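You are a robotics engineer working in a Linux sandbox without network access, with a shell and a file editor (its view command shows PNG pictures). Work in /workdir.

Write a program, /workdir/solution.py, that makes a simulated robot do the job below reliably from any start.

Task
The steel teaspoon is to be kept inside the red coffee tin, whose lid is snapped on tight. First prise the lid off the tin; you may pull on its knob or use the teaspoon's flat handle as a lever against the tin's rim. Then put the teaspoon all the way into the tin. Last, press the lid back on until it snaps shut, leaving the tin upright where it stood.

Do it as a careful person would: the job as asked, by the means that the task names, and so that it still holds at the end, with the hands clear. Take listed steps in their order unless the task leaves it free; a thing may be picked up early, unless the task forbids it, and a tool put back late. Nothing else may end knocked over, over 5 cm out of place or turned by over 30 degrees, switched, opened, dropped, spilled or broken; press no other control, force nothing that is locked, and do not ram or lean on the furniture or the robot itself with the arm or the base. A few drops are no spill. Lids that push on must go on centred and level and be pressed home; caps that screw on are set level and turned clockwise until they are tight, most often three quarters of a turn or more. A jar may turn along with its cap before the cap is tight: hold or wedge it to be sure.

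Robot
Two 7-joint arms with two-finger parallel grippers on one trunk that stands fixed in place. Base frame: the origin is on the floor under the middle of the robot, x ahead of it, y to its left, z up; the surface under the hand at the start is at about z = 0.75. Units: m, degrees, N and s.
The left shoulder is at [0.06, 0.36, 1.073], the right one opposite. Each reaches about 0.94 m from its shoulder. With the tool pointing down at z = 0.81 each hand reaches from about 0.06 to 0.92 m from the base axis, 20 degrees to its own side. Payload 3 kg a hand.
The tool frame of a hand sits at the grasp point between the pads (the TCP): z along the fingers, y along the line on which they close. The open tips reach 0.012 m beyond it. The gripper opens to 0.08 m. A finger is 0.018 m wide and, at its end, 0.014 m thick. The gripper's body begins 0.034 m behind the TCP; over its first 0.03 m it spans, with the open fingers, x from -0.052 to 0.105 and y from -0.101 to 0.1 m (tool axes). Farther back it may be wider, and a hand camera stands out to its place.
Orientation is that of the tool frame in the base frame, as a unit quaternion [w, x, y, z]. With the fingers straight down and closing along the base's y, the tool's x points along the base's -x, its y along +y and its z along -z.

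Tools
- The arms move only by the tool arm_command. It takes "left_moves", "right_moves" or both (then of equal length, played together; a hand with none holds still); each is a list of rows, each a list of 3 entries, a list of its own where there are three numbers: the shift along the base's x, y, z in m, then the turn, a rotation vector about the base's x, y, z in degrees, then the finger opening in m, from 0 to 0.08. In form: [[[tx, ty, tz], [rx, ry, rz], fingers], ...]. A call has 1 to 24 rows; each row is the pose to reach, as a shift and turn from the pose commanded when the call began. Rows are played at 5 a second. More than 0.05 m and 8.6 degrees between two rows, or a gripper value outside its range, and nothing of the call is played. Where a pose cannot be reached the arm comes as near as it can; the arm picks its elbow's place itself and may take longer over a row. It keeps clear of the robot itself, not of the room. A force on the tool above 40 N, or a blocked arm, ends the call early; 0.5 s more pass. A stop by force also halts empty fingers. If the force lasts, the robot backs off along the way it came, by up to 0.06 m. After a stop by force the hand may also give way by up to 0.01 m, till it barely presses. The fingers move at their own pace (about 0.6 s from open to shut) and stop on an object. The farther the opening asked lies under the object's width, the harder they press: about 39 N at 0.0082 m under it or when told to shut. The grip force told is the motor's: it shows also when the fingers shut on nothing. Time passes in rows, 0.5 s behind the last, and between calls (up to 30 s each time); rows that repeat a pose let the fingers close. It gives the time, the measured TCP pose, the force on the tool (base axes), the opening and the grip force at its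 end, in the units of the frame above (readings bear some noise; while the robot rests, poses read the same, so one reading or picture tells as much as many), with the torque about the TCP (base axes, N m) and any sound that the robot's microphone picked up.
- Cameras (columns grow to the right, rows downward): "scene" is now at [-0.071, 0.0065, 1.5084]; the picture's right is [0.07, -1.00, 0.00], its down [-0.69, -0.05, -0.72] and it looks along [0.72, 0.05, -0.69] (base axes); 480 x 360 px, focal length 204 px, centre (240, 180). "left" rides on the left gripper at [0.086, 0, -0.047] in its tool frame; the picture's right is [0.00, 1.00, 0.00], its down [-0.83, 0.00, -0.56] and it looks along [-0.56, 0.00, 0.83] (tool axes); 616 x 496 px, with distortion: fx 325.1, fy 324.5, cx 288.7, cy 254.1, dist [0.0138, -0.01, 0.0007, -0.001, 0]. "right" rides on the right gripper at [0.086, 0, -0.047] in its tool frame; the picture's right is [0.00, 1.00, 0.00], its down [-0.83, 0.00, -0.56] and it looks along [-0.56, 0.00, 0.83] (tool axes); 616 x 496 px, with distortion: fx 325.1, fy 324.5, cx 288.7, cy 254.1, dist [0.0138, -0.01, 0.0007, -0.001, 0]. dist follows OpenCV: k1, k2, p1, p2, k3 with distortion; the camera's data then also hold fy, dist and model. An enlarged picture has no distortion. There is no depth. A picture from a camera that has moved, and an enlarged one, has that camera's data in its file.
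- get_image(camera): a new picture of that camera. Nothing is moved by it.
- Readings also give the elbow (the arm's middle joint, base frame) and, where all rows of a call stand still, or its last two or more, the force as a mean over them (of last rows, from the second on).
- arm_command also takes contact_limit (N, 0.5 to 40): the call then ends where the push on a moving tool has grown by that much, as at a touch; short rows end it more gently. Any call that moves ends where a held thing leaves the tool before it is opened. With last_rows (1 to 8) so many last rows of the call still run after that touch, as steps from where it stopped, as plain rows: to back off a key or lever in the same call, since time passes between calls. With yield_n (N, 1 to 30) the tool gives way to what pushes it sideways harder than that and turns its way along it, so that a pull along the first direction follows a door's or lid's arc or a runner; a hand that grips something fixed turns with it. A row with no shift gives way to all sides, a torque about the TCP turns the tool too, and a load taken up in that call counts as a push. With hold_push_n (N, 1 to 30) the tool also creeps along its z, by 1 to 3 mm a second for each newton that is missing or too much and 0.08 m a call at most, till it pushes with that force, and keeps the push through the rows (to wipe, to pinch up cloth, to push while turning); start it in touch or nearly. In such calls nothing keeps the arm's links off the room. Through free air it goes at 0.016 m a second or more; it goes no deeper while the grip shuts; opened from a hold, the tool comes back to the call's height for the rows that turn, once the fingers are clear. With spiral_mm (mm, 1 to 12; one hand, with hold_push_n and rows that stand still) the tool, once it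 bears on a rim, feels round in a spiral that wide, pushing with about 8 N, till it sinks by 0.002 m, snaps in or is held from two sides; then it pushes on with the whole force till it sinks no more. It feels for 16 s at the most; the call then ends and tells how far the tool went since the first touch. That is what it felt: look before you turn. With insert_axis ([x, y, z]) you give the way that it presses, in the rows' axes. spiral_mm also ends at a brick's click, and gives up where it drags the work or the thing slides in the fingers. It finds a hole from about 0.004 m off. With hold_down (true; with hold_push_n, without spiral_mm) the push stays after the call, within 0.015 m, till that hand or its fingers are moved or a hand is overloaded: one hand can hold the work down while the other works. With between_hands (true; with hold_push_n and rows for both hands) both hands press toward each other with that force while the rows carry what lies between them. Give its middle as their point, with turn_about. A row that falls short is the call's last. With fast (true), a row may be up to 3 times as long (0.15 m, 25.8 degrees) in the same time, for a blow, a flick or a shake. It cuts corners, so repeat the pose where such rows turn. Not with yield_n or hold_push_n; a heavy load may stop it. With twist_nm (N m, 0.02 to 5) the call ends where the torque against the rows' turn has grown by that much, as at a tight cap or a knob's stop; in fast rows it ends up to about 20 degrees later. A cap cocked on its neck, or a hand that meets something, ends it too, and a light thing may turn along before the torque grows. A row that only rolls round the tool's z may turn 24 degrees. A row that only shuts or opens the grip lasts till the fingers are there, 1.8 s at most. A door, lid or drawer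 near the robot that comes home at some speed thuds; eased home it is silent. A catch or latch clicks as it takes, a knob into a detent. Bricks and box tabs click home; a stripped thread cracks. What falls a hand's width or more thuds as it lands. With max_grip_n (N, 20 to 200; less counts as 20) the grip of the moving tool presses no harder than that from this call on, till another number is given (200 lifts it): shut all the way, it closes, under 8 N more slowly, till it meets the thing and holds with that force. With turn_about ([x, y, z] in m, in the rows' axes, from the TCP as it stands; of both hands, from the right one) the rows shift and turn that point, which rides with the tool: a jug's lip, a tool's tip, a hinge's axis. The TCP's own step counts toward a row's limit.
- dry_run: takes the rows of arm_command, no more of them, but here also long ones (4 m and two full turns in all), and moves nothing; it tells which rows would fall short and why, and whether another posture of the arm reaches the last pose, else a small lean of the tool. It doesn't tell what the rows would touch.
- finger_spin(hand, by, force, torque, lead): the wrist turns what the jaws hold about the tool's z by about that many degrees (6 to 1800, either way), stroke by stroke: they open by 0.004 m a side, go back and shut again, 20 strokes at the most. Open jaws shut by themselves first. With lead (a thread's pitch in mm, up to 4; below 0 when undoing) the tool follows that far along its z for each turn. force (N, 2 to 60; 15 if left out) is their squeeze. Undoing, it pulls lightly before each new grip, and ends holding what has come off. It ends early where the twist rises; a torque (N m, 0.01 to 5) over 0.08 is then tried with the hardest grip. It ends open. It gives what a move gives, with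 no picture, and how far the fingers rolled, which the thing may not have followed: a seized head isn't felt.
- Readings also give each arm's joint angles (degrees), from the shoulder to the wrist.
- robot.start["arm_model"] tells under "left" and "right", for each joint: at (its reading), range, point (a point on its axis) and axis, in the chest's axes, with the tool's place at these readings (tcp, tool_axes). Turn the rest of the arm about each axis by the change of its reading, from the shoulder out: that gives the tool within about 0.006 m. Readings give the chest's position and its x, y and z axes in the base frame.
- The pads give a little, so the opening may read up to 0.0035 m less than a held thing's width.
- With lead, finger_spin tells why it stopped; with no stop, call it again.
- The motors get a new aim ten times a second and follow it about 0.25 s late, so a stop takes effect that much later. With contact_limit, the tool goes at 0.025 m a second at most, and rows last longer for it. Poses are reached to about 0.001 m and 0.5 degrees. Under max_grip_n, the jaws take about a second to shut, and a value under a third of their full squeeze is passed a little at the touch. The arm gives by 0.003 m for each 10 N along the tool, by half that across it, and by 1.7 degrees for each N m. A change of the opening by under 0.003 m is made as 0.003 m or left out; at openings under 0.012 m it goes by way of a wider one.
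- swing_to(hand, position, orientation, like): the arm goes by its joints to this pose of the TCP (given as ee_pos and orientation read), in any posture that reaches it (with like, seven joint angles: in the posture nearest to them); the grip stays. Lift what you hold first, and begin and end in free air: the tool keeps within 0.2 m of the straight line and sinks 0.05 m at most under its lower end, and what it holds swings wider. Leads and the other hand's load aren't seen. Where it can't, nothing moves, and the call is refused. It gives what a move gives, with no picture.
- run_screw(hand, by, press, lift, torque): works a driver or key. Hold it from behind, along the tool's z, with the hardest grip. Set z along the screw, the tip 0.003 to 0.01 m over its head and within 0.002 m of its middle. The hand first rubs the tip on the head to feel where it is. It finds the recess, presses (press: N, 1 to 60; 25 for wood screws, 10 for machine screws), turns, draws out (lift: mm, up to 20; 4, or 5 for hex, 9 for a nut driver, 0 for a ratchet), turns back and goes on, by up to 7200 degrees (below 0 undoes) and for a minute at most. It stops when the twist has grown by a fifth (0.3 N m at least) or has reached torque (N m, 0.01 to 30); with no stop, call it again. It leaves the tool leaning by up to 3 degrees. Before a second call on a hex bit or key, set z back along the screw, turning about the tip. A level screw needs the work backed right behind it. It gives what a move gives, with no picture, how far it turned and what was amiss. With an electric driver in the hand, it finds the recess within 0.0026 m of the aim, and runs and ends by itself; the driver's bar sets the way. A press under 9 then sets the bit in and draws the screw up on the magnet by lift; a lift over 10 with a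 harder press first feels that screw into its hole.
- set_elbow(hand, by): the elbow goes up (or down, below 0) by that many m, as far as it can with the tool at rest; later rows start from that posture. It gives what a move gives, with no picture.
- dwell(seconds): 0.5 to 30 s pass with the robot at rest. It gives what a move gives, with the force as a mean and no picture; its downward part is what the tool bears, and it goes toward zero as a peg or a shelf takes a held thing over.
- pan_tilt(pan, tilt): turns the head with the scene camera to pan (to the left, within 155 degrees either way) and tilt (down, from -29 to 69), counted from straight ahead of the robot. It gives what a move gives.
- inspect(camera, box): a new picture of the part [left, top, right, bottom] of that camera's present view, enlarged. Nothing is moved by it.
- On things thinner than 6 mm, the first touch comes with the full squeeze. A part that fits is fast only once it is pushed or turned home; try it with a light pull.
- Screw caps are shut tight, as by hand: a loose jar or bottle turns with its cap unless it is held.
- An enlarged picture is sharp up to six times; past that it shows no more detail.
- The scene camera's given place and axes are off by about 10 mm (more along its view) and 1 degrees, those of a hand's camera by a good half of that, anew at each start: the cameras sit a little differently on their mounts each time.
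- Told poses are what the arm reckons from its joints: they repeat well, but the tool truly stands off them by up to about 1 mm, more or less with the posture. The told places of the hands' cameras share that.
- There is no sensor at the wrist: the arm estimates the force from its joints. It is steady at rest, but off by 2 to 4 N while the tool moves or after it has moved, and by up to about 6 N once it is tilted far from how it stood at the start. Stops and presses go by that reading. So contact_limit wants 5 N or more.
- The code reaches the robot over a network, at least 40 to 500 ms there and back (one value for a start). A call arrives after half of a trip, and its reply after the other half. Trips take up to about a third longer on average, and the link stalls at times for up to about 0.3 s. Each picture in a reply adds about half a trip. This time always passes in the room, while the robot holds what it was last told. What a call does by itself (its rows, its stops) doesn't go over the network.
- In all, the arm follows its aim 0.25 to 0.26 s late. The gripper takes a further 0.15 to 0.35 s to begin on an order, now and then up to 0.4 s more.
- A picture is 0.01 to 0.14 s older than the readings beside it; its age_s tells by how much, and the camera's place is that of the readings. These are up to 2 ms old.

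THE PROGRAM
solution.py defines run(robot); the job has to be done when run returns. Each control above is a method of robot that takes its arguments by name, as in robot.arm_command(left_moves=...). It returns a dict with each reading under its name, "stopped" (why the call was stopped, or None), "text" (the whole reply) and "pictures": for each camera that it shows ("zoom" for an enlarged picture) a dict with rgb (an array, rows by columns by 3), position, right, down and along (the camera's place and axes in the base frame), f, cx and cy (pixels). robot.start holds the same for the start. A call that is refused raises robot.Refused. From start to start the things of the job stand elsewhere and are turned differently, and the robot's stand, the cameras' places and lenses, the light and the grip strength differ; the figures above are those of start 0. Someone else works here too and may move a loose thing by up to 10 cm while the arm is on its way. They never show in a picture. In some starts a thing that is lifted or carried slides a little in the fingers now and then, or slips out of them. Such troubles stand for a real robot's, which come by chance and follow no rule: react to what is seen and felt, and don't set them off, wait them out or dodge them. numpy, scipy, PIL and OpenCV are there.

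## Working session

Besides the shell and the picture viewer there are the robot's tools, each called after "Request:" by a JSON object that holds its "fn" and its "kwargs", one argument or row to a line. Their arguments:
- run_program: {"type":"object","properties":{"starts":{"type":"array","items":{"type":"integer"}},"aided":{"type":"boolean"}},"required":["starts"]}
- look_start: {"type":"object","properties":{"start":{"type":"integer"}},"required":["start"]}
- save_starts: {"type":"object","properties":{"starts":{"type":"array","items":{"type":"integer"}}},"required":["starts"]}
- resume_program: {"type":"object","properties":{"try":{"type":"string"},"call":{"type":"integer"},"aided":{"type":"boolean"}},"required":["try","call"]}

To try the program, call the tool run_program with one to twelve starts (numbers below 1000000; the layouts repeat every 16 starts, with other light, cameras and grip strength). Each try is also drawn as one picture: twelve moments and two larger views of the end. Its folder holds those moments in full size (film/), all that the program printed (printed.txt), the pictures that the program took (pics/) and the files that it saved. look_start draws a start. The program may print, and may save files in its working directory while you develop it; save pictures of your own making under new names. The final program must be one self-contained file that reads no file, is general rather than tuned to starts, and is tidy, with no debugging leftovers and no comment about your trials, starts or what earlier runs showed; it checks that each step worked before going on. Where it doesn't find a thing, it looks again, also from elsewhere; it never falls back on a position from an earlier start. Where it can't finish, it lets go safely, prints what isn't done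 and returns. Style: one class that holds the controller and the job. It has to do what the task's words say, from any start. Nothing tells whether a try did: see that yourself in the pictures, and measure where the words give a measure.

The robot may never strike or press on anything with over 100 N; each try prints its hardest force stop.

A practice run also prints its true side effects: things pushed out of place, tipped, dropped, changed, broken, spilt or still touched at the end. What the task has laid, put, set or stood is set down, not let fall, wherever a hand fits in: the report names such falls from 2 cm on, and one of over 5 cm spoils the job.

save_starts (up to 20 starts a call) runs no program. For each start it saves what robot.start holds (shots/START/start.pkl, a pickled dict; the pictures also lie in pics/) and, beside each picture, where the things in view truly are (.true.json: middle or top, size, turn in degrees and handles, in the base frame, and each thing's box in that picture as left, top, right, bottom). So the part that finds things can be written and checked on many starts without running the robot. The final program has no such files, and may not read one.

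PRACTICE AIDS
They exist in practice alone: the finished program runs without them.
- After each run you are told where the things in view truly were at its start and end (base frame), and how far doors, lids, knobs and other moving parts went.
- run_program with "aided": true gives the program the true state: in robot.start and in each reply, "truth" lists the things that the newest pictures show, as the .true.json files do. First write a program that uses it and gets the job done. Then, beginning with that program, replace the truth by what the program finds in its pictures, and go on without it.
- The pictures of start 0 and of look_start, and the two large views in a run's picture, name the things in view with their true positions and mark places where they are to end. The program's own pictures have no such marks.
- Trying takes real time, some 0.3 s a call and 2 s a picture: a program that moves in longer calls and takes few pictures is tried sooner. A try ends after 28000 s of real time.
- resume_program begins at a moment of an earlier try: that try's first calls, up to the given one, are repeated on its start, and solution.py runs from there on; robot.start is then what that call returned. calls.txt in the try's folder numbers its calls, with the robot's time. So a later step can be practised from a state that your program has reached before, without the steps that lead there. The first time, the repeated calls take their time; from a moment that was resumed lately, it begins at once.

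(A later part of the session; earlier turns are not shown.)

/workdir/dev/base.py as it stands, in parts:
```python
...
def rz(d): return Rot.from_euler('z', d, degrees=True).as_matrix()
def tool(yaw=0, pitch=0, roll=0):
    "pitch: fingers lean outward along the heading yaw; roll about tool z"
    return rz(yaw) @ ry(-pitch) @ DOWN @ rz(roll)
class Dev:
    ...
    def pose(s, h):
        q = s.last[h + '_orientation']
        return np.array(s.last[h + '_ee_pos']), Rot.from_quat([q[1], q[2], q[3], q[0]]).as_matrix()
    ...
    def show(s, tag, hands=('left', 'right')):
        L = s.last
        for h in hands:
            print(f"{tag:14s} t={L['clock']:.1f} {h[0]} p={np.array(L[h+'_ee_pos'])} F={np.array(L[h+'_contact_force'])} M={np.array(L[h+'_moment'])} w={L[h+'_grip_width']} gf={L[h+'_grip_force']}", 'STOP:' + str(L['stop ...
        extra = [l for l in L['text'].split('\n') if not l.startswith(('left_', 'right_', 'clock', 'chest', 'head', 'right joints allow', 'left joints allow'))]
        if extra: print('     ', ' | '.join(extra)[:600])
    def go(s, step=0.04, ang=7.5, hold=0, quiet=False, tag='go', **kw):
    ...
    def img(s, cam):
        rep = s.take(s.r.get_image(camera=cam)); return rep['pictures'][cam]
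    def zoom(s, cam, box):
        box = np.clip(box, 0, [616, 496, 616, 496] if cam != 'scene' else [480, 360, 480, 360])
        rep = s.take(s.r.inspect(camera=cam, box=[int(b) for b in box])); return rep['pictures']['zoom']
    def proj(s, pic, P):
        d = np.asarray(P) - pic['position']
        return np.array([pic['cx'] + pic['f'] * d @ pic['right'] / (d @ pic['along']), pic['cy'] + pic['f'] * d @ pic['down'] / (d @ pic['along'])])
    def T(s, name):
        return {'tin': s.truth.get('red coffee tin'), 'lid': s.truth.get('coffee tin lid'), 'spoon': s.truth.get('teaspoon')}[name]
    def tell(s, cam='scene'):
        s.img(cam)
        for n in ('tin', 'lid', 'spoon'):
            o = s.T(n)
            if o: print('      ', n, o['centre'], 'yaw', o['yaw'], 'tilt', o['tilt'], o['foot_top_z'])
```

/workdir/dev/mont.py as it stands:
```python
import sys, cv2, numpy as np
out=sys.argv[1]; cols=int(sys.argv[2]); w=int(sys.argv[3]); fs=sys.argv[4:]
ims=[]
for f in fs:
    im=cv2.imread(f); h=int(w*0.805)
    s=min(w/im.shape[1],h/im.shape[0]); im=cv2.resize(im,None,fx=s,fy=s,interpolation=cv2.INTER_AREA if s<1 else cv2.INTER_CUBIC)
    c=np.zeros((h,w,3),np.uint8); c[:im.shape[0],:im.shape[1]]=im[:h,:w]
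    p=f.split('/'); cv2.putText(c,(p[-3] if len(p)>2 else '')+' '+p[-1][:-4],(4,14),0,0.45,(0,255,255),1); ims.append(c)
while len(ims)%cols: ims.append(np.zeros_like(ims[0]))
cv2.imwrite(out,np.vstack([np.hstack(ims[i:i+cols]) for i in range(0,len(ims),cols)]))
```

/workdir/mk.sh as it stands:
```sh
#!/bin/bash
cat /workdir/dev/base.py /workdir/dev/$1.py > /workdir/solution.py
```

Request:
{"fn": "run_program", "kwargs": {
  "starts": [7],
  "aided": true
}}

```text
start 7: the program ran to its end; ended at 36 s after 31 calls; force stops 0; side effects: none; picture: runs/005_start7/film.png
truly, at the start (base frame, m): red coffee tin middle [0.674, -0.112, 0.817], turned -147.0 degrees; teaspoon middle [0.652, 0.106, 0.757], turned 109.0 degrees; coffee tin lid middle [0.674, -0.112, 0.893], turned -147.0 degrees
truly, at the end (base frame, m): red coffee tin middle [0.674, -0.112, 0.817], turned -147.0 degrees; teaspoon middle [0.652, 0.106, 0.757], turned 109.0 degrees; coffee tin lid middle [0.674, -0.112, 0.894], turned -147.0 degrees
[0.674, -0.112, 0.817] yaw -147.0 tilt 0 [0.75, 0.885]
       lid [0.674, -0.112, 0.899] yaw -147.0 tilt 0 [0.877, 0.921]
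       spoon [0.652, 0.106, 0.757] yaw 109.0 tilt 0 [0.75, 0.764]
lift           t=20.9 r p=[ 0.6739 -0.1115  0.9205] F=[-1.1 -0.3 -1.9] M=[-0.08 -0.01  0.08] w=0.0194 gf=38.3 
       tin [0.674, -0.112, 0.817] yaw -147.0 tilt 0 [0.75, 0.885]
       lid [0.674, -0.112, 0.9] yaw -147.0 tilt 0 [0.878, 0.922]
       spoon [0.652, 0.106, 0.757] yaw 109.0 tilt 0 [0.75, 0.764]
lift           t=22.6 r p=[ 0.6739 -0.1114  0.9222] F=[ 0.3  0.  -0.9] M=[-0.15  0.14  0.08] w=0.0194 gf=38.4 
       tin [0.674, -0.112, 0.817] yaw -147.0 tilt 0 [0.75, 0.885]
       lid [0.674, -0.112, 0.901] yaw -147.0 tilt 0 [0.879, 0.924]
       spoon [0.652, 0.106, 0.757] yaw 109.0 tilt 0 [0.75, 0.764]
lift           t=24.2 r p=[ 0.6737 -0.1114  0.9241] F=[-1.1  0.  -2.6] M=[-0.15  0.07  0.08] w=0.0194 gf=38.1 
       tin [0.674, -0.112, 0.817] yaw -147.0 tilt 0 [0.75, 0.885]
       lid [0.674, -0.112, 0.903] yaw -147.0 tilt 0 [0.881, 0.925]
       spoon [0.652, 0.106, 0.757] yaw 109.0 tilt 0 [0.75, 0.764]
lift           t=25.9 r p=[ 0.6738 -0.1117  0.9257] F=[-1.  -0.3 -2.3] M=[-0.11  0.09  0.04] w=0.0194 gf=38.6 
       tin [0.674, -0.112, 0.817] yaw -147.0 tilt 0 [0.75, 0.885]
       lid [0.674, -0.112, 0.905] yaw -147.0 tilt 0 [0.883, 0.927]
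       spoon [0.652, 0.106, 0.757] yaw 109.0 tilt 0 [0.75, 0.764]
lift           t=27.5 r p=[ 0.6738 -0.1117  0.9557] F=[ 1.8  0.5 -1.5] M=[-0.04  0.11 -0.03] w=0.0194 gf=37.6 
       tin [0.674, -0.112, 0.817] yaw -147.0 tilt 0 [0.75, 0.885]
       lid [0.674, -0.112, 0.935] yaw -147.0 tilt 0 [0.913, 0.957]
       spoon [0.652, 0.106, 0.757] yaw 109.0 tilt 0 [0.75, 0.764]
lift           t=29.4 r p=[ 0.6739 -0.1116  1.0352] F=[-0.5 -1.1 -0.9] M=[ 0.09 -0.16 -0.1 ] w=0.0194 gf=37.9 
       tin [0.674, -0.112, 0.817] yaw -147.0 tilt 0 [0.75, 0.885]
       lid [0.674, -0.112, 1.015] yaw -147.0 tilt 0 [0.992, 1.037]
       spoon [0.652, 0.106, 0.757] yaw 109.0 tilt 0 [0.75, 0.764]
go             t=31.4 r p=[ 0.6737 -0.1121  0.9301] F=[ 1.1 -2.1  1.6] M=[ 0.31  0.13 -0.08] w=0.0194 gf=37.8 
go             t=33.0 r p=[ 0.6744 -0.1116  0.9147] F=[-1.  -0.4  1.2] M=[ 0.1  -0.1   0.02] w=0.0194 gf=38.4 
go             t=34.9 r p=[ 0.674  -0.1115  0.9135] F=[0.2 1.6 1.2] M=[-0.11  0.04  0.04] w=0.0505 gf=0.0 
      heard: snap
go             t=36.1 r p=[ 0.6735 -0.112   1.0003] F=[0.5 0.3 1.1] M=[ 0.04  0.09 -0.05] w=0.0505 gf=0.1
```

```bash
cd /workdir; head -28 runs/005_start7/printed.txt | grep -v spoon; python3 dev/mont.py my/m.png 3 616 runs/005_start7/pics/003_right.png $(ls runs/005_start7/pics/*right.png | tail -2)
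```

```text
go             t=2.8 r p=[ 0.6739 -0.1119  0.9798] F=[-1.2  0.5  0.7] M=[-0.26 -0.24  0.03] w=0.05 gf=0.1 
go             t=4.6 r p=[ 0.6739 -0.1113  0.9137] F=[ 1.  -0.7  1.8] M=[-0.02  0.12 -0.01] w=0.03 gf=0.0 
grip           t=6.6 r p=[ 0.6738 -0.1114  0.9137] F=[ 1.  -0.7  1.8] M=[-0.02  0.16  0.01] w=0.024 gf=0.1 
grip           t=9.7 r p=[ 0.6738 -0.1113  0.9132] F=[ 1.2 -0.5  1.5] M=[-0.04  0.18 -0.01] w=0.0197 gf=19.2 
      heard: pop
grip           t=11.3 r p=[ 0.6739 -0.1112  0.9131] F=[ 1.3 -0.5  1.5] M=[-0.04  0.18 -0.01] w=0.0194 gf=38.8 
dwell          t=12.9 r p=[ 0.6739 -0.1112  0.9131] F=[ 1.2 -0.3  1.5] M=[-0.05  0.18 -0.02] w=0.0194 gf=38.1 
lift           t=14.4 r p=[ 0.674  -0.1115  0.9152] F=[-1.  -0.3 -2.5] M=[-0.01 -0.07 -0.01] w=0.0194 gf=37.9 
       tin [0.674, -0.112, 0.817] yaw -147.0 tilt 0 [0.75, 0.885]
       lid [0.674, -0.112, 0.894] yaw -147.0 tilt 0 [0.872, 0.916]
lift           t=16.0 r p=[ 0.674  -0.1116  0.9158] F=[-1.5  0.1 -2.6] M=[-0.07 -0.12 -0.02] w=0.0194 gf=38.2 
       tin [0.674, -0.112, 0.817] yaw -147.0 tilt 0 [0.75, 0.885]
       lid [0.674, -0.112, 0.895] yaw -147.0 tilt 0 [0.873, 0.917]
lift           t=17.6 r p=[ 0.6738 -0.1114  0.9178] F=[-1.   1.1 -1.5] M=[-0.2  -0.01 -0.02] w=0.0194 gf=38.1 
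       tin [0.674, -0.112, 0.817] yaw -147.0 tilt 0 [0.75, 0.885]
       lid [0.674, -0.112, 0.897] yaw -147.0 tilt 0 [0.875, 0.919]
lift           t=19.3 r p=[ 0.674  -0.1114  0.9198] F=[-0.6  0.3 -0.7] M=[-0.12  0.03  0.08] w=0.0194 gf=38.1 
       tin [0.674, -0.112, 0.817] yaw -147.0 tilt 0 [0.75, 0.885]
       lid [0.674, -0.112, 0.899] yaw -147.0 tilt 0 [0.877, 0.921]
lift           t=20.9 r p=[ 0.6739 -0.1115  0.9205] F=[-1.1 -0.3 -1.9] M=[-0.08 -0.01  0.08] w=0.0194 gf=38.3 
       tin [0.674, -0.112, 0.817] yaw -147.0 tilt 0 [0.75, 0.885]
       lid [0.674, -0.112, 0.9] yaw -147.0 tilt 0 [0.878, 0.922]
lift           t=22.6 r p=[ 0.6739 -0.1114  0.9222] F=[ 0.3  0.  -0.9] M=[-0.15  0.14  0.08] w=0.0194 gf=38.4 
```

View /workdir/my/m.png

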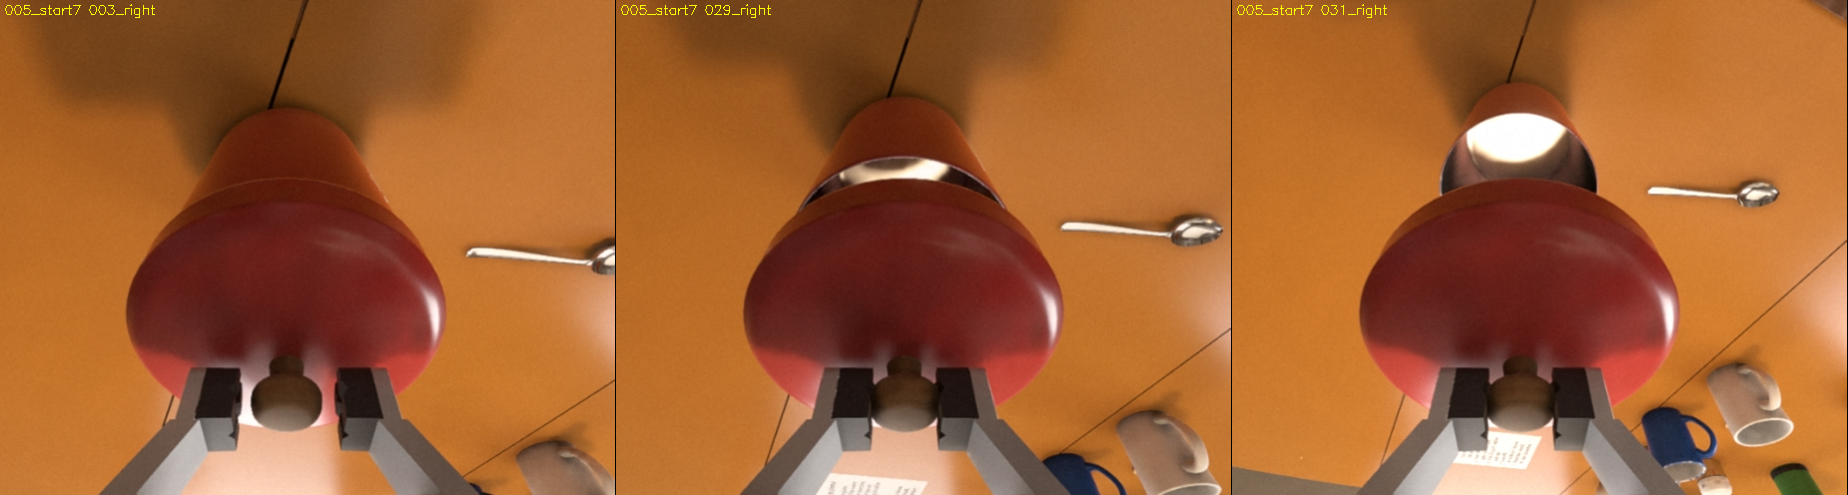

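View /workdir/runs/005_start7/film.png

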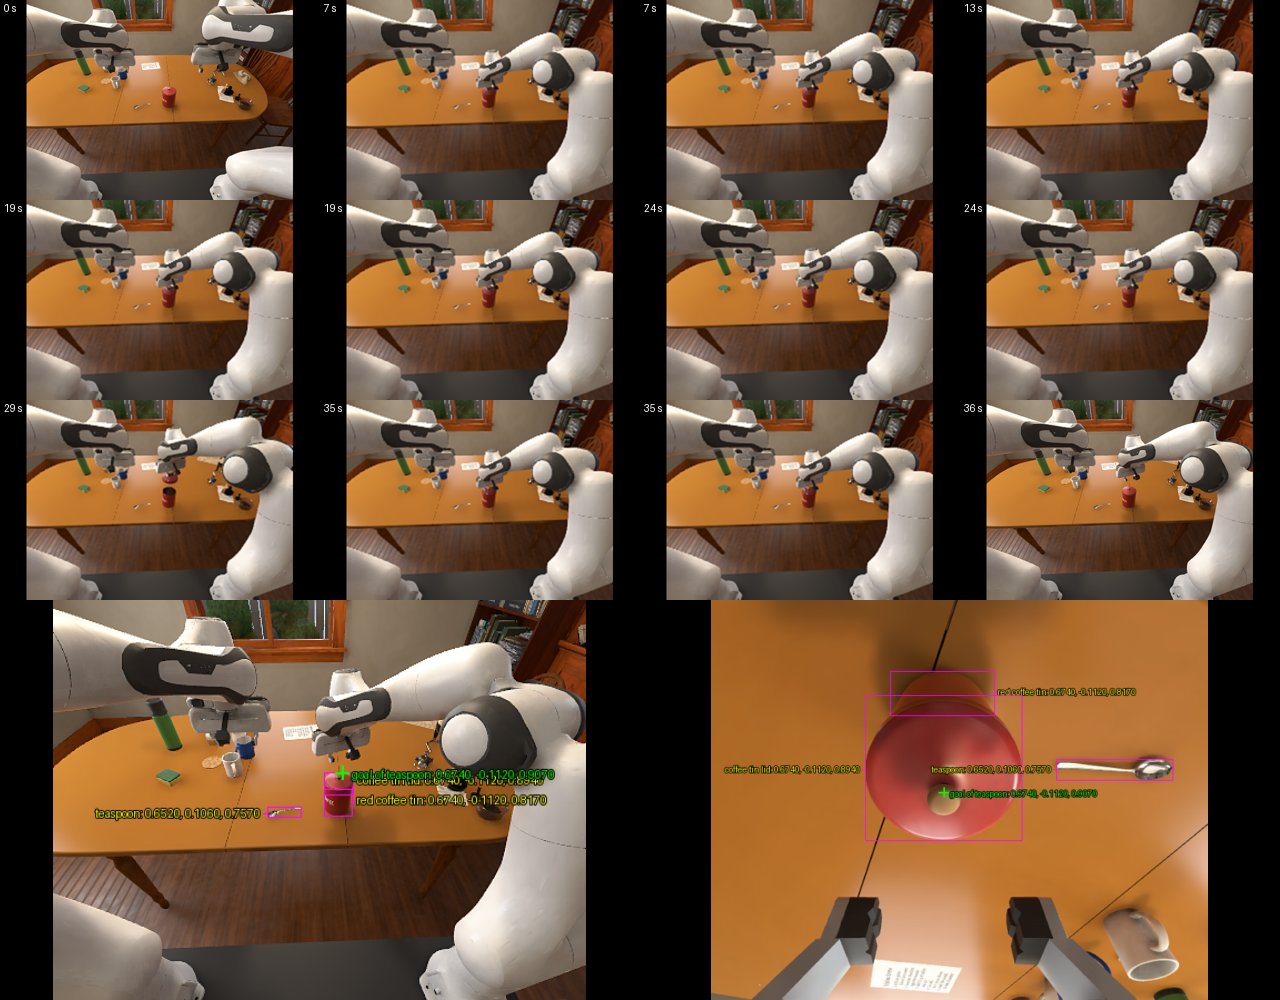

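```bash
cd /workdir; cat > dev/kin.py <<'EOF'
import numpy as np, pickle
from scipy.spatial.transform import Rotation as Rot
from scipy.optimize import least_squares
S = pickle.load(open('/workdir/shots/0/start.pkl', 'rb'))
def fk(h, q):
    m = S['arm_model'][h]; R = np.eye(3); t = np.zeros(3); pts=[]
    for a, p, q0, qi in zip(m['axis'], m['point'], m['at'], q):
        a = np.array(a) / np.linalg.norm(a); p = np.array(p)
        pts.append(R@p+t+[0,0,1.073])
        Ri = Rot.from_rotvec(a * np.radians(qi - q0)).as_matrix()
        t = R @ (p - Ri @ p) + t; R = R @ Ri
    return R @ np.array(m['tcp']) + t + [0, 0, 1.073], R @ np.array(m['tool_axes']).T, np.array(pts)
def ik(h, p, R, q0=None):
    m = S['arm_model'][h]; rg = np.array(m['range'])
    q0 = np.array(m['at'] if q0 is None else q0)
    def f(q):
        pp, RR, _ = fk(h, q)
        return np.r_[(pp - p) * 1000, Rot.from_matrix(RR @ R.T).as_rotvec() * 200, (q - q0) * 0.002]
    r = least_squares(f, np.clip(q0, rg[:, 0] + .1, rg[:, 1] - .1), bounds=(rg[:, 0], rg[:, 1]))
    return r.x, np.linalg.norm(r.fun[:3]), np.degrees(np.linalg.norm(r.fun[3:6]) / 200)
EOF
cat > dev/e4.py <<'EOF'
def run(robot):
    d = Dev(robot)
    sp = d.T('spoon'); c = np.array(sp['centre'])
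    # side and top views of the spoon from the left hand
    yaw = sp['yaw'] - 90 - 0
    R = tool(yaw, 0)
    d.go(left=(c + [0, 0, 0.2], tool(yaw, -30)))
    pic = d.img('left'); uv = d.proj(pic, c)
    d.zoom('left', [uv[0] - 130, uv[1] - 100, uv[0] + 130, uv[1] + 100])
    R = tool(yaw, 25)
    u = rz(yaw) @ [1, 0, 0]
    p = c - u * 0.1; p[2] = 0.79
    d.go(left=(p + [0, 0, 0.1], R))
    d.go(left=(p, R))
    pic = d.img('left'); uv = d.proj(pic, c)
    d.zoom('left', [uv[0] - 150, uv[1] - 100, uv[0] + 150, uv[1] + 100])
    d.go(left=(p + [0, 0, 0.2], R))
    # look at the right hand
    d.go(right=([0.56, -0.12, 0.95], tool(0), 0.03), left=([0.56, 0.12, 0.97], tool(-90, 50)))
    pic = d.img('left'); uv = d.proj(pic, d.pose('right')[0])
    d.zoom('left', [uv[0] - 150, uv[1] - 40, uv[0] + 150, uv[1] + 200])
    d.zoom('left', [uv[0] - 50, uv[1] - 30, uv[0] + 50, uv[1] + 50])
    d.go(right=([0.56, -0.12, 0.95], tool(90), 0.03))
    pic = d.img('left'); uv = d.proj(pic, d.pose('right')[0])
    d.zoom('left', [uv[0] - 150, uv[1] - 40, uv[0] + 150, uv[1] + 200])
    d.go(right=([0.56, -0.12, 0.95], tool(45), 0.05))
    pic = d.img('left'); uv = d.proj(pic, d.pose('right')[0])
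    d.zoom('left', [uv[0] - 50, uv[1] - 30, uv[0] + 50, uv[1] + 50])
EOF
./mk.sh e4
```

```text
(no output)
```

Request:
{"fn": "run_program", "kwargs": {
  "starts": [7],
  "aided": true
}}

```text
start 7: the program ran to its end; ended at 18 s after 18 calls; force stops 0; side effects: none; picture: runs/006_start7/film.png
truly, at the start (base frame, m): red coffee tin middle [0.674, -0.112, 0.817], turned -147.0 degrees; teaspoon middle [0.652, 0.106, 0.757], turned 109.0 degrees; coffee tin lid middle [0.674, -0.112, 0.893], turned -147.0 degrees
truly, at the end (base frame, m): red coffee tin middle [0.674, -0.112, 0.817], turned -147.0 degrees; teaspoon middle [0.652, 0.106, 0.757], turned 109.0 degrees; coffee tin lid middle [0.674, -0.112, 0.893], turned -147.0 degrees
go             t=1.8 l p=[0.6518 0.106  0.9571] F=[ 1.  -2.7  0.6] M=[ 0.13  0.33 -0.19] w=0.0799 gf=0.0 
go             t=4.5 l p=[0.5577 0.0737 0.8898] F=[1.8 0.5 3.1] M=[-0.06  0.49  0.12] w=0.0799 gf=0.1 
go             t=5.8 l p=[0.5575 0.0743 0.7899] F=[0.5 1.3 3. ] M=[-0.02  0.31  0.09] w=0.0799 gf=0.0 
go             t=7.9 l p=[0.557  0.0742 0.99  ] F=[ 1.7 -0.9  2.4] M=[0.14 0.45 0.03] w=0.0799 gf=0.1 
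go             t=12.1 l p=[0.5601 0.1207 0.9702] F=[-0.1 -0.8  0.7] M=[ 0.32  0.03 -0.19] w=0.0799 gf=0.1 
go             t=12.1 r p=[ 0.5598 -0.1194  0.9501] F=[-0.6  0.1  0.8] M=[ 0.04 -0.02  0.13] w=0.0305 gf=0.0 
go             t=15.8 r p=[ 0.5601 -0.1196  0.9503] F=[-0.6 -1.3 -1.5] M=[ 0.11 -0.05  0.01] w=0.0305 gf=0.1 
go             t=18.0 r p=[ 0.5601 -0.1199  0.9501] F=[-1.7 -2.7  1.5] M=[ 0.24 -0.1  -0.03] w=0.0505 gf=0.1
```

```bash
cd /workdir; python3 dev/mont.py my/m.png 3 616 runs/006_start7/pics/*zoom.png
```

```text
(no output)
```

View /workdir/my/m.png

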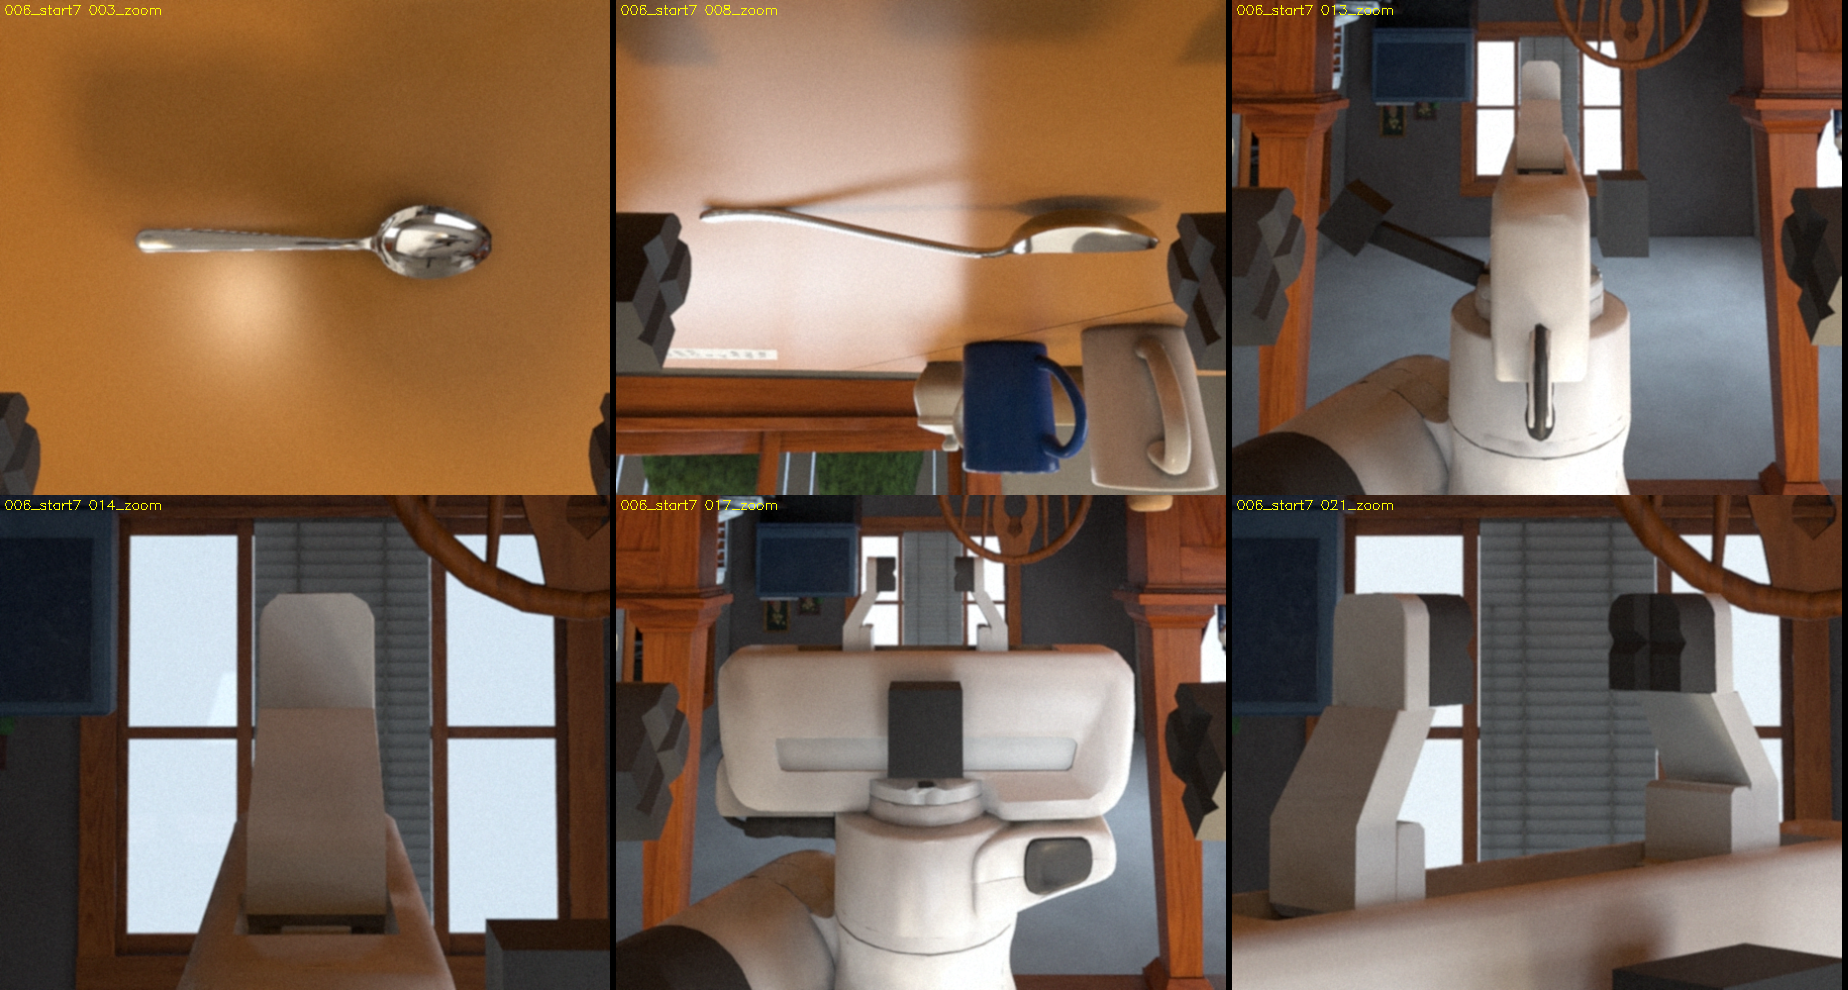

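```bash
cd /workdir; cat >> dev/base.py <<'EOF'
SH = {'left': np.array([0.06, 0.36, 1.073]), 'right': np.array([0.06, -0.36, 1.073])}
def heading(h, p): return np.degrees(np.arctan2(p[1] - SH[h][1], p[0] - SH[h][0]))
def stretch(h, p, R):
    z = R[:, 2]; f = np.asarray(p) - 0.207 * z - SH[h]
    r = f - (f @ z) * z
    return np.linalg.norm(f - 0.088 * r / np.linalg.norm(r))
def lean_for(h, pts, lo=0):
    hd = heading(h, pts[0])
    for L in range(lo, 50, 2):
        if all(stretch(h, p, tool(hd, L)) < 0.705 for p in pts): break
    return hd, L
EOF
cat > dev/e5.py <<'EOF'
def run(robot):
    d = Dev(robot); Z = np.array([0, 0, 1.0])
    c = np.array(d.T('tin')['centre']); c[2] = 0
    hd, L = lean_for('right', [c + 0.9135 * Z, c + 0.98 * Z]); R = tool(hd, L); print('lean', hd, L)
    d.go(right=(c + 0.98 * Z, R, 0.05)); d.tell('right')
    c = np.array(d.T('tin')['centre']); c[2] = 0
    d.go(right=(c + 0.9135 * Z, R, 0.05), step=0.02)
    d.img('right')
    d.go(right=(None, None, 0.0), hold=4, tag='grip')
    d.go(right=(c + 0.955 * Z,), step=0.01, tag='lift'); d.tell('right')
    park = np.array([0.6, -0.33, 0])
    d.go(right=(park + 0.955 * Z,), step=0.03); d.tell('right')
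    d.go(right=(park + 0.80 * Z,), step=0.03)
    d.go(right=(park + 0.788 * Z,), step=0.002, contact_limit=6, tag='down')
    d.go(right=(None, None, 0.05), hold=2)
    d.go(right=(park + 0.86 * Z,)); d.tell('right')
    d.go(right=(park + 1.0 * Z,))
    # spoon
    d.tell('left')
    sp = d.T('spoon'); s = np.array(sp['centre']); s[2] = 0
    spin = sp['yaw'] - 180; h0 = heading('left', s)
    spin = (spin - h0 + 225) % 360 - 225; spin = np.clip(spin, -205, 115) + h0
    d.go(left=(s + 0.95 * Z, tool(spin / 2), 0.03))
    d.go(left=(s + 0.86 * Z, tool(spin), 0.03)); d.tell('left')
    d.go(left=(s + 0.775 * Z,), step=0.03)
    d.go(left=(s + 0.766 * Z,), step=0.003, contact_limit=6); d.img('left')
    d.go(left=(None, None, 0.0), hold=4, tag='grip'); d.tell('left')
    d.go(left=(s + 0.95 * Z,), step=0.03); d.tell('left')
    H = np.array([0.52, 0.0, 0.97]); RL = tool(-90, 45)
    d.go(left=(H, tool((spin - 90) / 2, 10)))
    d.go(left=(H, RL)); d.tell('left')
    g = H + RL @ [-0.058, 0, 0.013]
    zr = RL @ [np.cos(0.1), 0, -np.sin(0.1)]; xr = np.array([-1.0, 0, 0]); RR = np.c_[xr, np.cross(zr, xr), zr]
    d.go(right=(g - 0.08 * zr, RR, 0.05)); d.tell('right'); d.img('scene')
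    d.go(right=(g, RR, 0.05), step=0.02); d.tell('right'); d.img('scene')
    d.go(right=(None, None, 0.0), hold=4, tag='grip'); d.show('x', ['left']); d.tell('right')
    d.go(left=(None, None, 0.04), hold=3); d.show('x', ['right']); d.tell('right')
    d.go(left=(H - 0.08 * RL[:, 2],)); d.tell('left')
    d.go(left=([0.5, 0.3, 1.1], tool(0)))
    Ri = tool(hd, max(L, 28)); u = rz(hd) @ [1, 0, 0]; off = 0.128 * Ri[:, 2]
    d.go(right=(g + 0.08 * Z, Ri), step=0.03)
    d.go(right=(c + 0.92 * Z - off, Ri), step=0.03); d.tell('right')
    d.go(right=(c + 0.885 * Z - off, Ri), step=0.03)
    d.go(right=(c + 0.03 * u + 0.77 * Z - off, Ri), step=0.02); d.tell('right')
    d.go(right=(c + 0.03 * u + 0.748 * Z - off, Ri), step=0.002, contact_limit=5, tag='touch'); d.tell('right')
    d.go(right=(None, None, 0.02), hold=4); d.tell('right')
    d.go(right=(d.cmd['right'][0] + 0.1 * Z,), step=0.02); d.tell('right')
    # lid
    lid = np.array(d.T('lid')['centre']); lid[2] = 0
    d.go(right=(lid + 0.98 * Z, R, 0.05))
    d.go(right=(lid + 0.86 * Z, R, 0.05)); d.tell('right')
    lid = np.array(d.T('lid')['centre']); lid[2] = 0
    d.go(right=(lid + 0.7925 * Z, R, 0.05), step=0.02)
    d.go(right=(None, None, 0.0), hold=4, tag='grip'); d.img('right')
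    d.go(right=(lid + 0.955 * Z,), step=0.03)
    d.go(right=(c + 0.955 * Z,), step=0.03); d.tell('right')
    e = np.array(d.T('tin')['centre']) - d.T('lid')['centre']; e[2] = 0; c = c + e
    d.go(right=(c + 0.935 * Z,), step=0.01); d.tell('right')
    d.go(right=(c + 0.905 * Z,), step=0.003, contact_limit=12, tag='press'); d.tell('right')
    d.go(right=(None, None, 0.05), hold=3); d.tell('right')
    d.go(right=(c + 0.95 * Z,)); d.tell('right')
    d.go(right=(None, None, 0.0), hold=3)
    d.go(right=(c + 0.915 * Z,), step=0.003, contact_limit=18, tag='press'); d.tell('right')
    d.go(right=(c + 1.0 * Z,)); d.tell('right')
EOF
./mk.sh e5
```

```text
(no output)
```

Request:
{"fn": "run_program", "kwargs": {
  "starts": [7],
  "aided": true
}}

```text
start 7: the program ran to its end; ended at 90 s after 76 calls; force stops 0; side effects: none; picture: runs/007_start7/film.png
truly, at the start (base frame, m): red coffee tin middle [0.674, -0.112, 0.817], turned -147.0 degrees; teaspoon middle [0.652, 0.106, 0.757], turned 109.0 degrees; coffee tin lid middle [0.674, -0.112, 0.893], turned -147.0 degrees
truly, at the end (base frame, m): red coffee tin middle [0.674, -0.111, 0.817], turned -146.0 degrees; teaspoon middle [0.676, 0.169, 0.757], turned 105.0 degrees; coffee tin lid middle [0.674, -0.111, 0.892], turned -147.0 degrees
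truly, parts that move: gas knob turns from 0 (shut) to 120 (open) degrees: 0 at the start, 0 to 0 on the way, 0 at the end
lt 0 [0.75, 0.885]
       lid [0.674, -0.112, 0.914] yaw -147.0 tilt 0 [0.892, 0.936]
       spoon [0.676, 0.169, 0.757] yaw 105.0 tilt 18 [0.746, 0.769]
press          t=79.7 r p=[ 0.6722 -0.1117  0.9123] F=[-0.4  1.3  1. ] M=[-0.2  -0.06  0.05] w=0.0194 gf=39.1 STOP:stopped in row 10 (right hand): the force on the tool changed by as much as was asked; the commanded pose now lies on the row's line, as far along as the tool got
      stopped in row 10 (right hand): the force on the tool changed by as much as was asked; the commanded pose now lies on the row's line, as far along as the tool got
       tin [0.674, -0.111, 0.817] yaw -146.0 tilt 0 [0.75, 0.885]
       lid [0.674, -0.111, 0.893] yaw -147.0 tilt 0 [0.871, 0.915]
       spoon [0.676, 0.169, 0.757] yaw 105.0 tilt 18 [0.746, 0.769]
go             t=81.8 r p=[ 0.6723 -0.1118  0.9126] F=[-0.6  1.2  1.5] M=[-0.21 -0.09  0.05] w=0.0494 gf=0.1 
      heard: snap
       tin [0.674, -0.111, 0.817] yaw -146.0 tilt 0 [0.75, 0.885]
       lid [0.674, -0.111, 0.892] yaw -147.0 tilt 0 [0.87, 0.914]
       spoon [0.676, 0.169, 0.757] yaw 105.0 tilt 18 [0.746, 0.769]
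go             t=83.0 r p=[ 0.6731 -0.1124  0.951 ] F=[ 0.4 -1.2 -1.1] M=[ 0.17  0.1  -0.06] w=0.0494 gf=0.0 
       tin [0.674, -0.111, 0.817] yaw -146.0 tilt 0 [0.75, 0.885]
       lid [0.674, -0.111, 0.892] yaw -147.0 tilt 0 [0.87, 0.914]
       spoon [0.676, 0.169, 0.757] yaw 105.0 tilt 18 [0.746, 0.769]
go             t=85.2 r p=[ 0.6731 -0.1122  0.9507] F=[ 0.4 -1.5 -1.1] M=[ 0.18  0.09 -0.07] w=0.0 gf=28.9 
press          t=88.3 r p=[ 0.6734 -0.1117  0.9265] F=[-1.9  0.6  0.8] M=[-0.12 -0.14 -0.07] w=0.0 gf=29.3 STOP:stopped in row 12 (right hand): the force on the tool changed by as much as was asked; the commanded pose now lies on the row's line, as far along as the tool got
      stopped in row 12 (right hand): the force on the tool changed by as much as was asked; the commanded pose now lies on the row's line, as far along as the tool got
       tin [0.674, -0.111, 0.817] yaw -146.0 tilt 0 [0.75, 0.885]
       lid [0.674, -0.111, 0.892] yaw -147.0 tilt 0 [0.87, 0.914]
       spoon [0.676, 0.169, 0.757] yaw 105.0 tilt 18 [0.746, 0.769]
go             t=89.6 r p=[ 0.6725 -0.1125  0.9997] F=[ 0.7  0.4 -0.5] M=[-0.03  0.11 -0.08] w=0.0 gf=29.3 
       tin [0.674, -0.111, 0.817] yaw -146.0 tilt 0 [0.75, 0.885]
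       lid [0.674, -0.111, 0.892] yaw -147.0 tilt 0 [0.87, 0.914]
       spoon [0.676, 0.169, 0.757] yaw 105.0 tilt 18 [0.746, 0.769]
```

```bash
cd /workdir; python3 - <<'EOF'
s=open('dev/base.py').read()
s=s.replace("'STOP:' + str(L['stopped']) if","'STOP:' + str(L['stopped'])[:70] if").replace("'right joints allow',","'stopped', 'right joints allow',")
s=s.replace("""        for n in ('tin', 'lid', 'spoon'):
            o = s.T(n)
            if o: print('      ', n, o['centre'], 'yaw', o['yaw'], 'tilt', o['tilt'], o['foot_top_z'])""","""        if not hasattr(s, 'old'): s.old = {}
        for n in ('tin', 'lid', 'spoon'):
            o = s.T(n)
            if o:
                t = f"       {n} {o['centre']} yaw {o['yaw']} tilt {o['tilt']} {o['foot_top_z']}"
                if s.old.get(n) != t: print(t)
                s.old[n] = t""")
open('dev/base.py','w').write(s)
EOF
awk '/^       (tin|lid|spoon)/{if(o[$1]==$0)next;o[$1]=$0} !/^      stopped/{print substr($0,1,150)}' runs/007_start7/printed.txt | head -75; ls runs/007_start7/pics/*.png | xargs -n1 basename | tr '\n' ' '
```

```text
lean 21.994215644205223 0
go             t=2.4 r p=[ 0.6741 -0.1119  0.9798] F=[-1.8  1.9  0.7] M=[-0.42 -0.31  0.03] w=0.05 gf=0.1 
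       tin [0.674, -0.112, 0.817] yaw -147.0 tilt 0 [0.75, 0.885]
       lid [0.674, -0.112, 0.893] yaw -147.0 tilt 0 [0.871, 0.915]
       spoon [0.652, 0.106, 0.757] yaw 109.0 tilt 0 [0.75, 0.764]
go             t=4.1 r p=[ 0.6738 -0.1116  0.9138] F=[ 0.5 -1.3  2.1] M=[ 0.1   0.14 -0.04] w=0.05 gf=0.0 
grip           t=6.3 r p=[ 0.6738 -0.1116  0.9136] F=[ 0.7 -1.1  0.7] M=[ 0.08  0.15 -0.03] w=0.0194 gf=38.7 
      heard: pop
lift           t=8.0 r p=[ 0.6741 -0.1121  0.9546] F=[-1.1 -0.3 -1.3] M=[-0.09 -0.1  -0.12] w=0.0194 gf=39.2 
       lid [0.674, -0.112, 0.934] yaw -147.0 tilt 0 [0.912, 0.956]
go             t=10.4 r p=[ 0.6002 -0.3302  0.9545] F=[-0.3  0.2 -0.2] M=[-0.01  0.05 -0.03] w=0.0194 gf=39.1 
       lid [0.599, -0.331, 0.934] yaw -147.0 tilt 0 [0.912, 0.956]
go             t=12.4 r p=[ 0.6005 -0.3303  0.8   ] F=[-0.4 -0.5  0.7] M=[ 0.03 -0.05  0.11] w=0.0194 gf=39.1 
down           t=14.5 r p=[ 0.6003 -0.3303  0.7925] F=[ 1.1 -0.2 -0.8] M=[-0.07  0.12  0.1 ] w=0.0194 gf=39.0 STOP:stopped in row 6 (right hand): the 
go             t=16.1 r p=[ 0.6003 -0.3303  0.7925] F=[ 1.3 -0.1 -0.9] M=[-0.04  0.12  0.1 ] w=0.0494 gf=0.0 
go             t=17.2 r p=[ 0.5993 -0.3295  0.8594] F=[-0.6  0.6 -1.4] M=[-0.22 -0.03  0.07] w=0.0494 gf=0.0 
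       lid [0.6, -0.331, 0.772] yaw -147.0 tilt 0 [0.75, 0.794]
go             t=19.6 r p=[ 0.5997 -0.3292  1.0001] F=[-0.3  0.   0.9] M=[-0.13  0.    0.25] w=0.0494 gf=0.1 
go             t=21.6 l p=[0.6519 0.1056 0.9499] F=[ 0.2 -0.1  1.9] M=[ 0.01  0.03 -0.05] w=0.03 gf=0.0 
go             t=23.4 l p=[0.652  0.1058 0.8604] F=[ 0.2 -1.4  1.1] M=[ 0.22  0.03 -0.04] w=0.03 gf=0.1 
go             t=24.8 l p=[0.6527 0.106  0.7758] F=[-0.1 -1.   1.5] M=[ 0.2   0.01 -0.04] w=0.03 gf=0.1 
go             t=26.0 l p=[0.6525 0.1064 0.7659] F=[ 0.7 -0.8  2.8] M=[ 0.07 -0.04  0.06] w=0.03 gf=0.0 
grip           t=28.3 l p=[0.6525 0.1064 0.766 ] F=[ 0.8 -0.8  2.8] M=[ 0.08 -0.03  0.06] w=0.0 gf=29.8 
       spoon [0.676, 0.169, 0.757] yaw 105.0 tilt 18 [0.746, 0.769]
go             t=30.5 l p=[0.652  0.1066 0.9501] F=[ 0.7 -0.5  1.4] M=[ 0.03  0.07 -0.23] w=0.0 gf=30.3 
go             t=32.5 l p=[0.5196 0.0005 0.9703] F=[-1.3 -1.1 -0.3] M=[ 0.18  0.02 -0.07] w=0.0 gf=29.3 
go             t=34.1 l p=[ 0.5196 -0.0001  0.9703] F=[0. 0. 3.] M=[ 0.28  0.09 -0.25] w=0.0 gf=29.6 
go             t=37.3 r p=[ 0.5201 -0.1121  1.0513] F=[ 2.7 -1.2  0.3] M=[-0.1   0.04  0.13] w=0.0494 gf=0.0 
go             t=39.2 r p=[ 0.5193 -0.05    1.0016] F=[-0.8 -3.6  0.1] M=[ 0.33 -0.36 -0.15] w=0.0494 gf=0.0 
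grip           t=42.6 r p=[ 0.5193 -0.0503  1.0016] F=[-0.7 -3.6  0.1] M=[ 0.33 -0.36 -0.14] w=0.0 gf=29.7 
x              t=42.6 l p=[0.5201 0.0001 0.9699] F=[ 0.1 -0.2  2.5] M=[ 0.28  0.01 -0.16] w=0.0 gf=29.6 
go             t=44.6 l p=[0.5201 0.0001 0.9699] F=[ 0.2 -0.2  2.5] M=[ 0.29  0.02 -0.17] w=0.04 gf=0.1 
x              t=44.6 r p=[ 0.5193 -0.0503  1.0016] F=[-0.8 -3.6  0. ] M=[ 0.34 -0.36 -0.15] w=0.0 gf=28.6 
go             t=45.9 l p=[0.5202 0.0567 1.0264] F=[-0.3 -2.3  1.2] M=[ 0.24  0.03 -0.05] w=0.04 gf=0.0 
go             t=49.5 l p=[0.4995 0.3006 1.1   ] F=[ 2.  -1.2  1.1] M=[ 0.23  0.14 -0.18] w=0.04 gf=0.1 
go             t=51.7 r p=[ 0.5205 -0.0495  1.082 ] F=[-0.1  0.1  0.5] M=[-0.2   0.02  0.04] w=0.0 gf=29.1 
go             t=53.4 r p=[ 0.6181 -0.1337  1.0332] F=[-1.6  1.2  0.3] M=[-0.37 -0.13 -0.14] w=0.0 gf=29.5 
go             t=54.6 r p=[ 0.6182 -0.1336  0.9979] F=[-0.3  0.4  1.8] M=[-0.25  0.07  0.  ] w=0.0 gf=29.1 
go             t=56.4 r p=[ 0.6454 -0.1225  0.8826] F=[-0.1 -0.5  0.1] M=[-0.14  0.07  0.02] w=0.0 gf=29.0 
touch          t=58.7 r p=[ 0.6464 -0.1231  0.8765] F=[ 1.8 -0.1  1.8] M=[-0.14  0.17 -0.02] w=0.0 gf=29.0 STOP:stopped in row 7 (right hand): the for
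       tin [0.674, -0.112, 0.818] yaw -147.0 tilt 0 [0.75, 0.886]
go             t=60.9 r p=[ 0.6464 -0.1229  0.8762] F=[1.5 0.7 3.1] M=[-0.19  0.2  -0.05] w=0.0197 gf=0.1 
       tin [0.671, -0.113, 0.82] yaw -147.0 tilt 3 [0.749, 0.89]
go             t=62.7 r p=[ 0.646  -0.1231  0.9751] F=[ 0.3 -0.8 -1. ] M=[-0.02  0.05  0.28] w=0.02 gf=0.2 
       tin [0.673, -0.111, 0.817] yaw -146.0 tilt 0 [0.75, 0.885]
go             t=65.5 r p=[ 0.5994 -0.3306  0.9789] F=[ 1.1 -0.4  0.2] M=[0.1  0.06 0.04] w=0.05 gf=0.2 
go             t=67.5 r p=[ 0.5997 -0.3302  0.8592] F=[-1.7  0.   0.7] M=[-0.05 -0.24  0.06] w=0.05 gf=0.1 
go             t=69.2 r p=[ 0.5991 -0.331   0.7915] F=[-1.   0.2  2. ] M=[-0.09 -0.11  0.  ] w=0.05 gf=0.2 
grip           t=71.2 r p=[ 0.5991 -0.331   0.7915] F=[-0.9  0.1  2. ] M=[-0.05 -0.07 -0.02] w=0.0194 gf=39.0 
go             t=73.2 r p=[ 0.5993 -0.3313  0.954 ] F=[ 0.   0.6 -2.3] M=[-0.16  0.17 -0.02] w=0.0194 gf=38.9 
go             t=75.5 r p=[ 0.6731 -0.1119  0.9535] F=[-1.6 -0.7 -0.4] M=[ 0.   -0.33  0.07] w=0.0194 gf=39.1 
       lid [0.674, -0.111, 0.934] yaw -147.0 tilt 0 [0.912, 0.955]
go             t=76.9 r p=[ 0.6723 -0.1121  0.9337] F=[-1.  -1.5  1.2] M=[-0.07 -0.14  0.02] w=0.0194 gf=39.3 
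       lid [0.674, -0.112, 0.914] yaw -147.0 tilt 0 [0.892, 0.936]
press          t=79.7 r p=[ 0.6722 -0.1117  0.9123] F=[-0.4  1.3  1. ] M=[-0.2  -0.06  0.05] w=0.0194 gf=39.1 STOP:stopped in row 10 (right hand): the
       tin [0.674, -0.111, 0.817] yaw -146.0 tilt 0 [0.75, 0.885]
       lid [0.674, -0.111, 0.893] yaw -147.0 tilt 0 [0.871, 0.915]
go             t=81.8 r p=[ 0.6723 -0.1118  0.9126] F=[-0.6  1.2  1.5] M=[-0.21 -0.09  0.05] w=0.0494 gf=0.1 
      heard: snap
       lid [0.674, -0.111, 0.892] yaw -147.0 tilt 0 [0.87, 0.914]
go             t=83.0 r p=[ 0.6731 -0.1124  0.951 ] F=[ 0.4 -1.2 -1.1] M=[ 0.17  0.1  -0.06] w=0.0494 gf=0.0 
go             t=85.2 r p=[ 0.6731 -0.1122  0.9507] F=[ 0.4 -1.5 -1.1] M=[ 0.18  0.09 -0.07] w=0.0 gf=28.9 
press          t=88.3 r p=[ 0.6734 -0.1117  0.9265] F=[-1.9  0.6  0.8] M=[-0.12 -0.14 -0.07] w=0.0 gf=29.3 STOP:stopped in row 12 (right hand): the fo
go             t=89.6 r p=[ 0.6725 -0.1125  0.9997] F=[ 0.7  0.4 -0.5] M=[-0.03  0.11 -0.08] w=0.0 gf=29.3 
000_left.png 000_right.png 000_scene.png 002_right.png 004_right.png 008_right.png 010_right.png 016_right.png 019_left.png 022_left.png 026_left.png 028_left.png 031_left.png 034_left.png 037_right.png 038_scene.png 040_right.png 041_scene.png 043_right.png 046_right.png 048_left.png 053_right.png 056_right.png 059_right.png 061_right.png 063_right.png 067_right.png 071_right.png 074_right.png 077_right.png 079_right.png 081_right.png 084_right.png 088_right.png 090_right.png 
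```

```bash
cd /workdir/runs/007_start7/pics; python3 ../../../dev/mont.py ../../../my/m.png 3 500 022_left.png 026_left.png 028_left.png 037_right.png 041_scene.png 059_right.png
```

```text
(no output)
```

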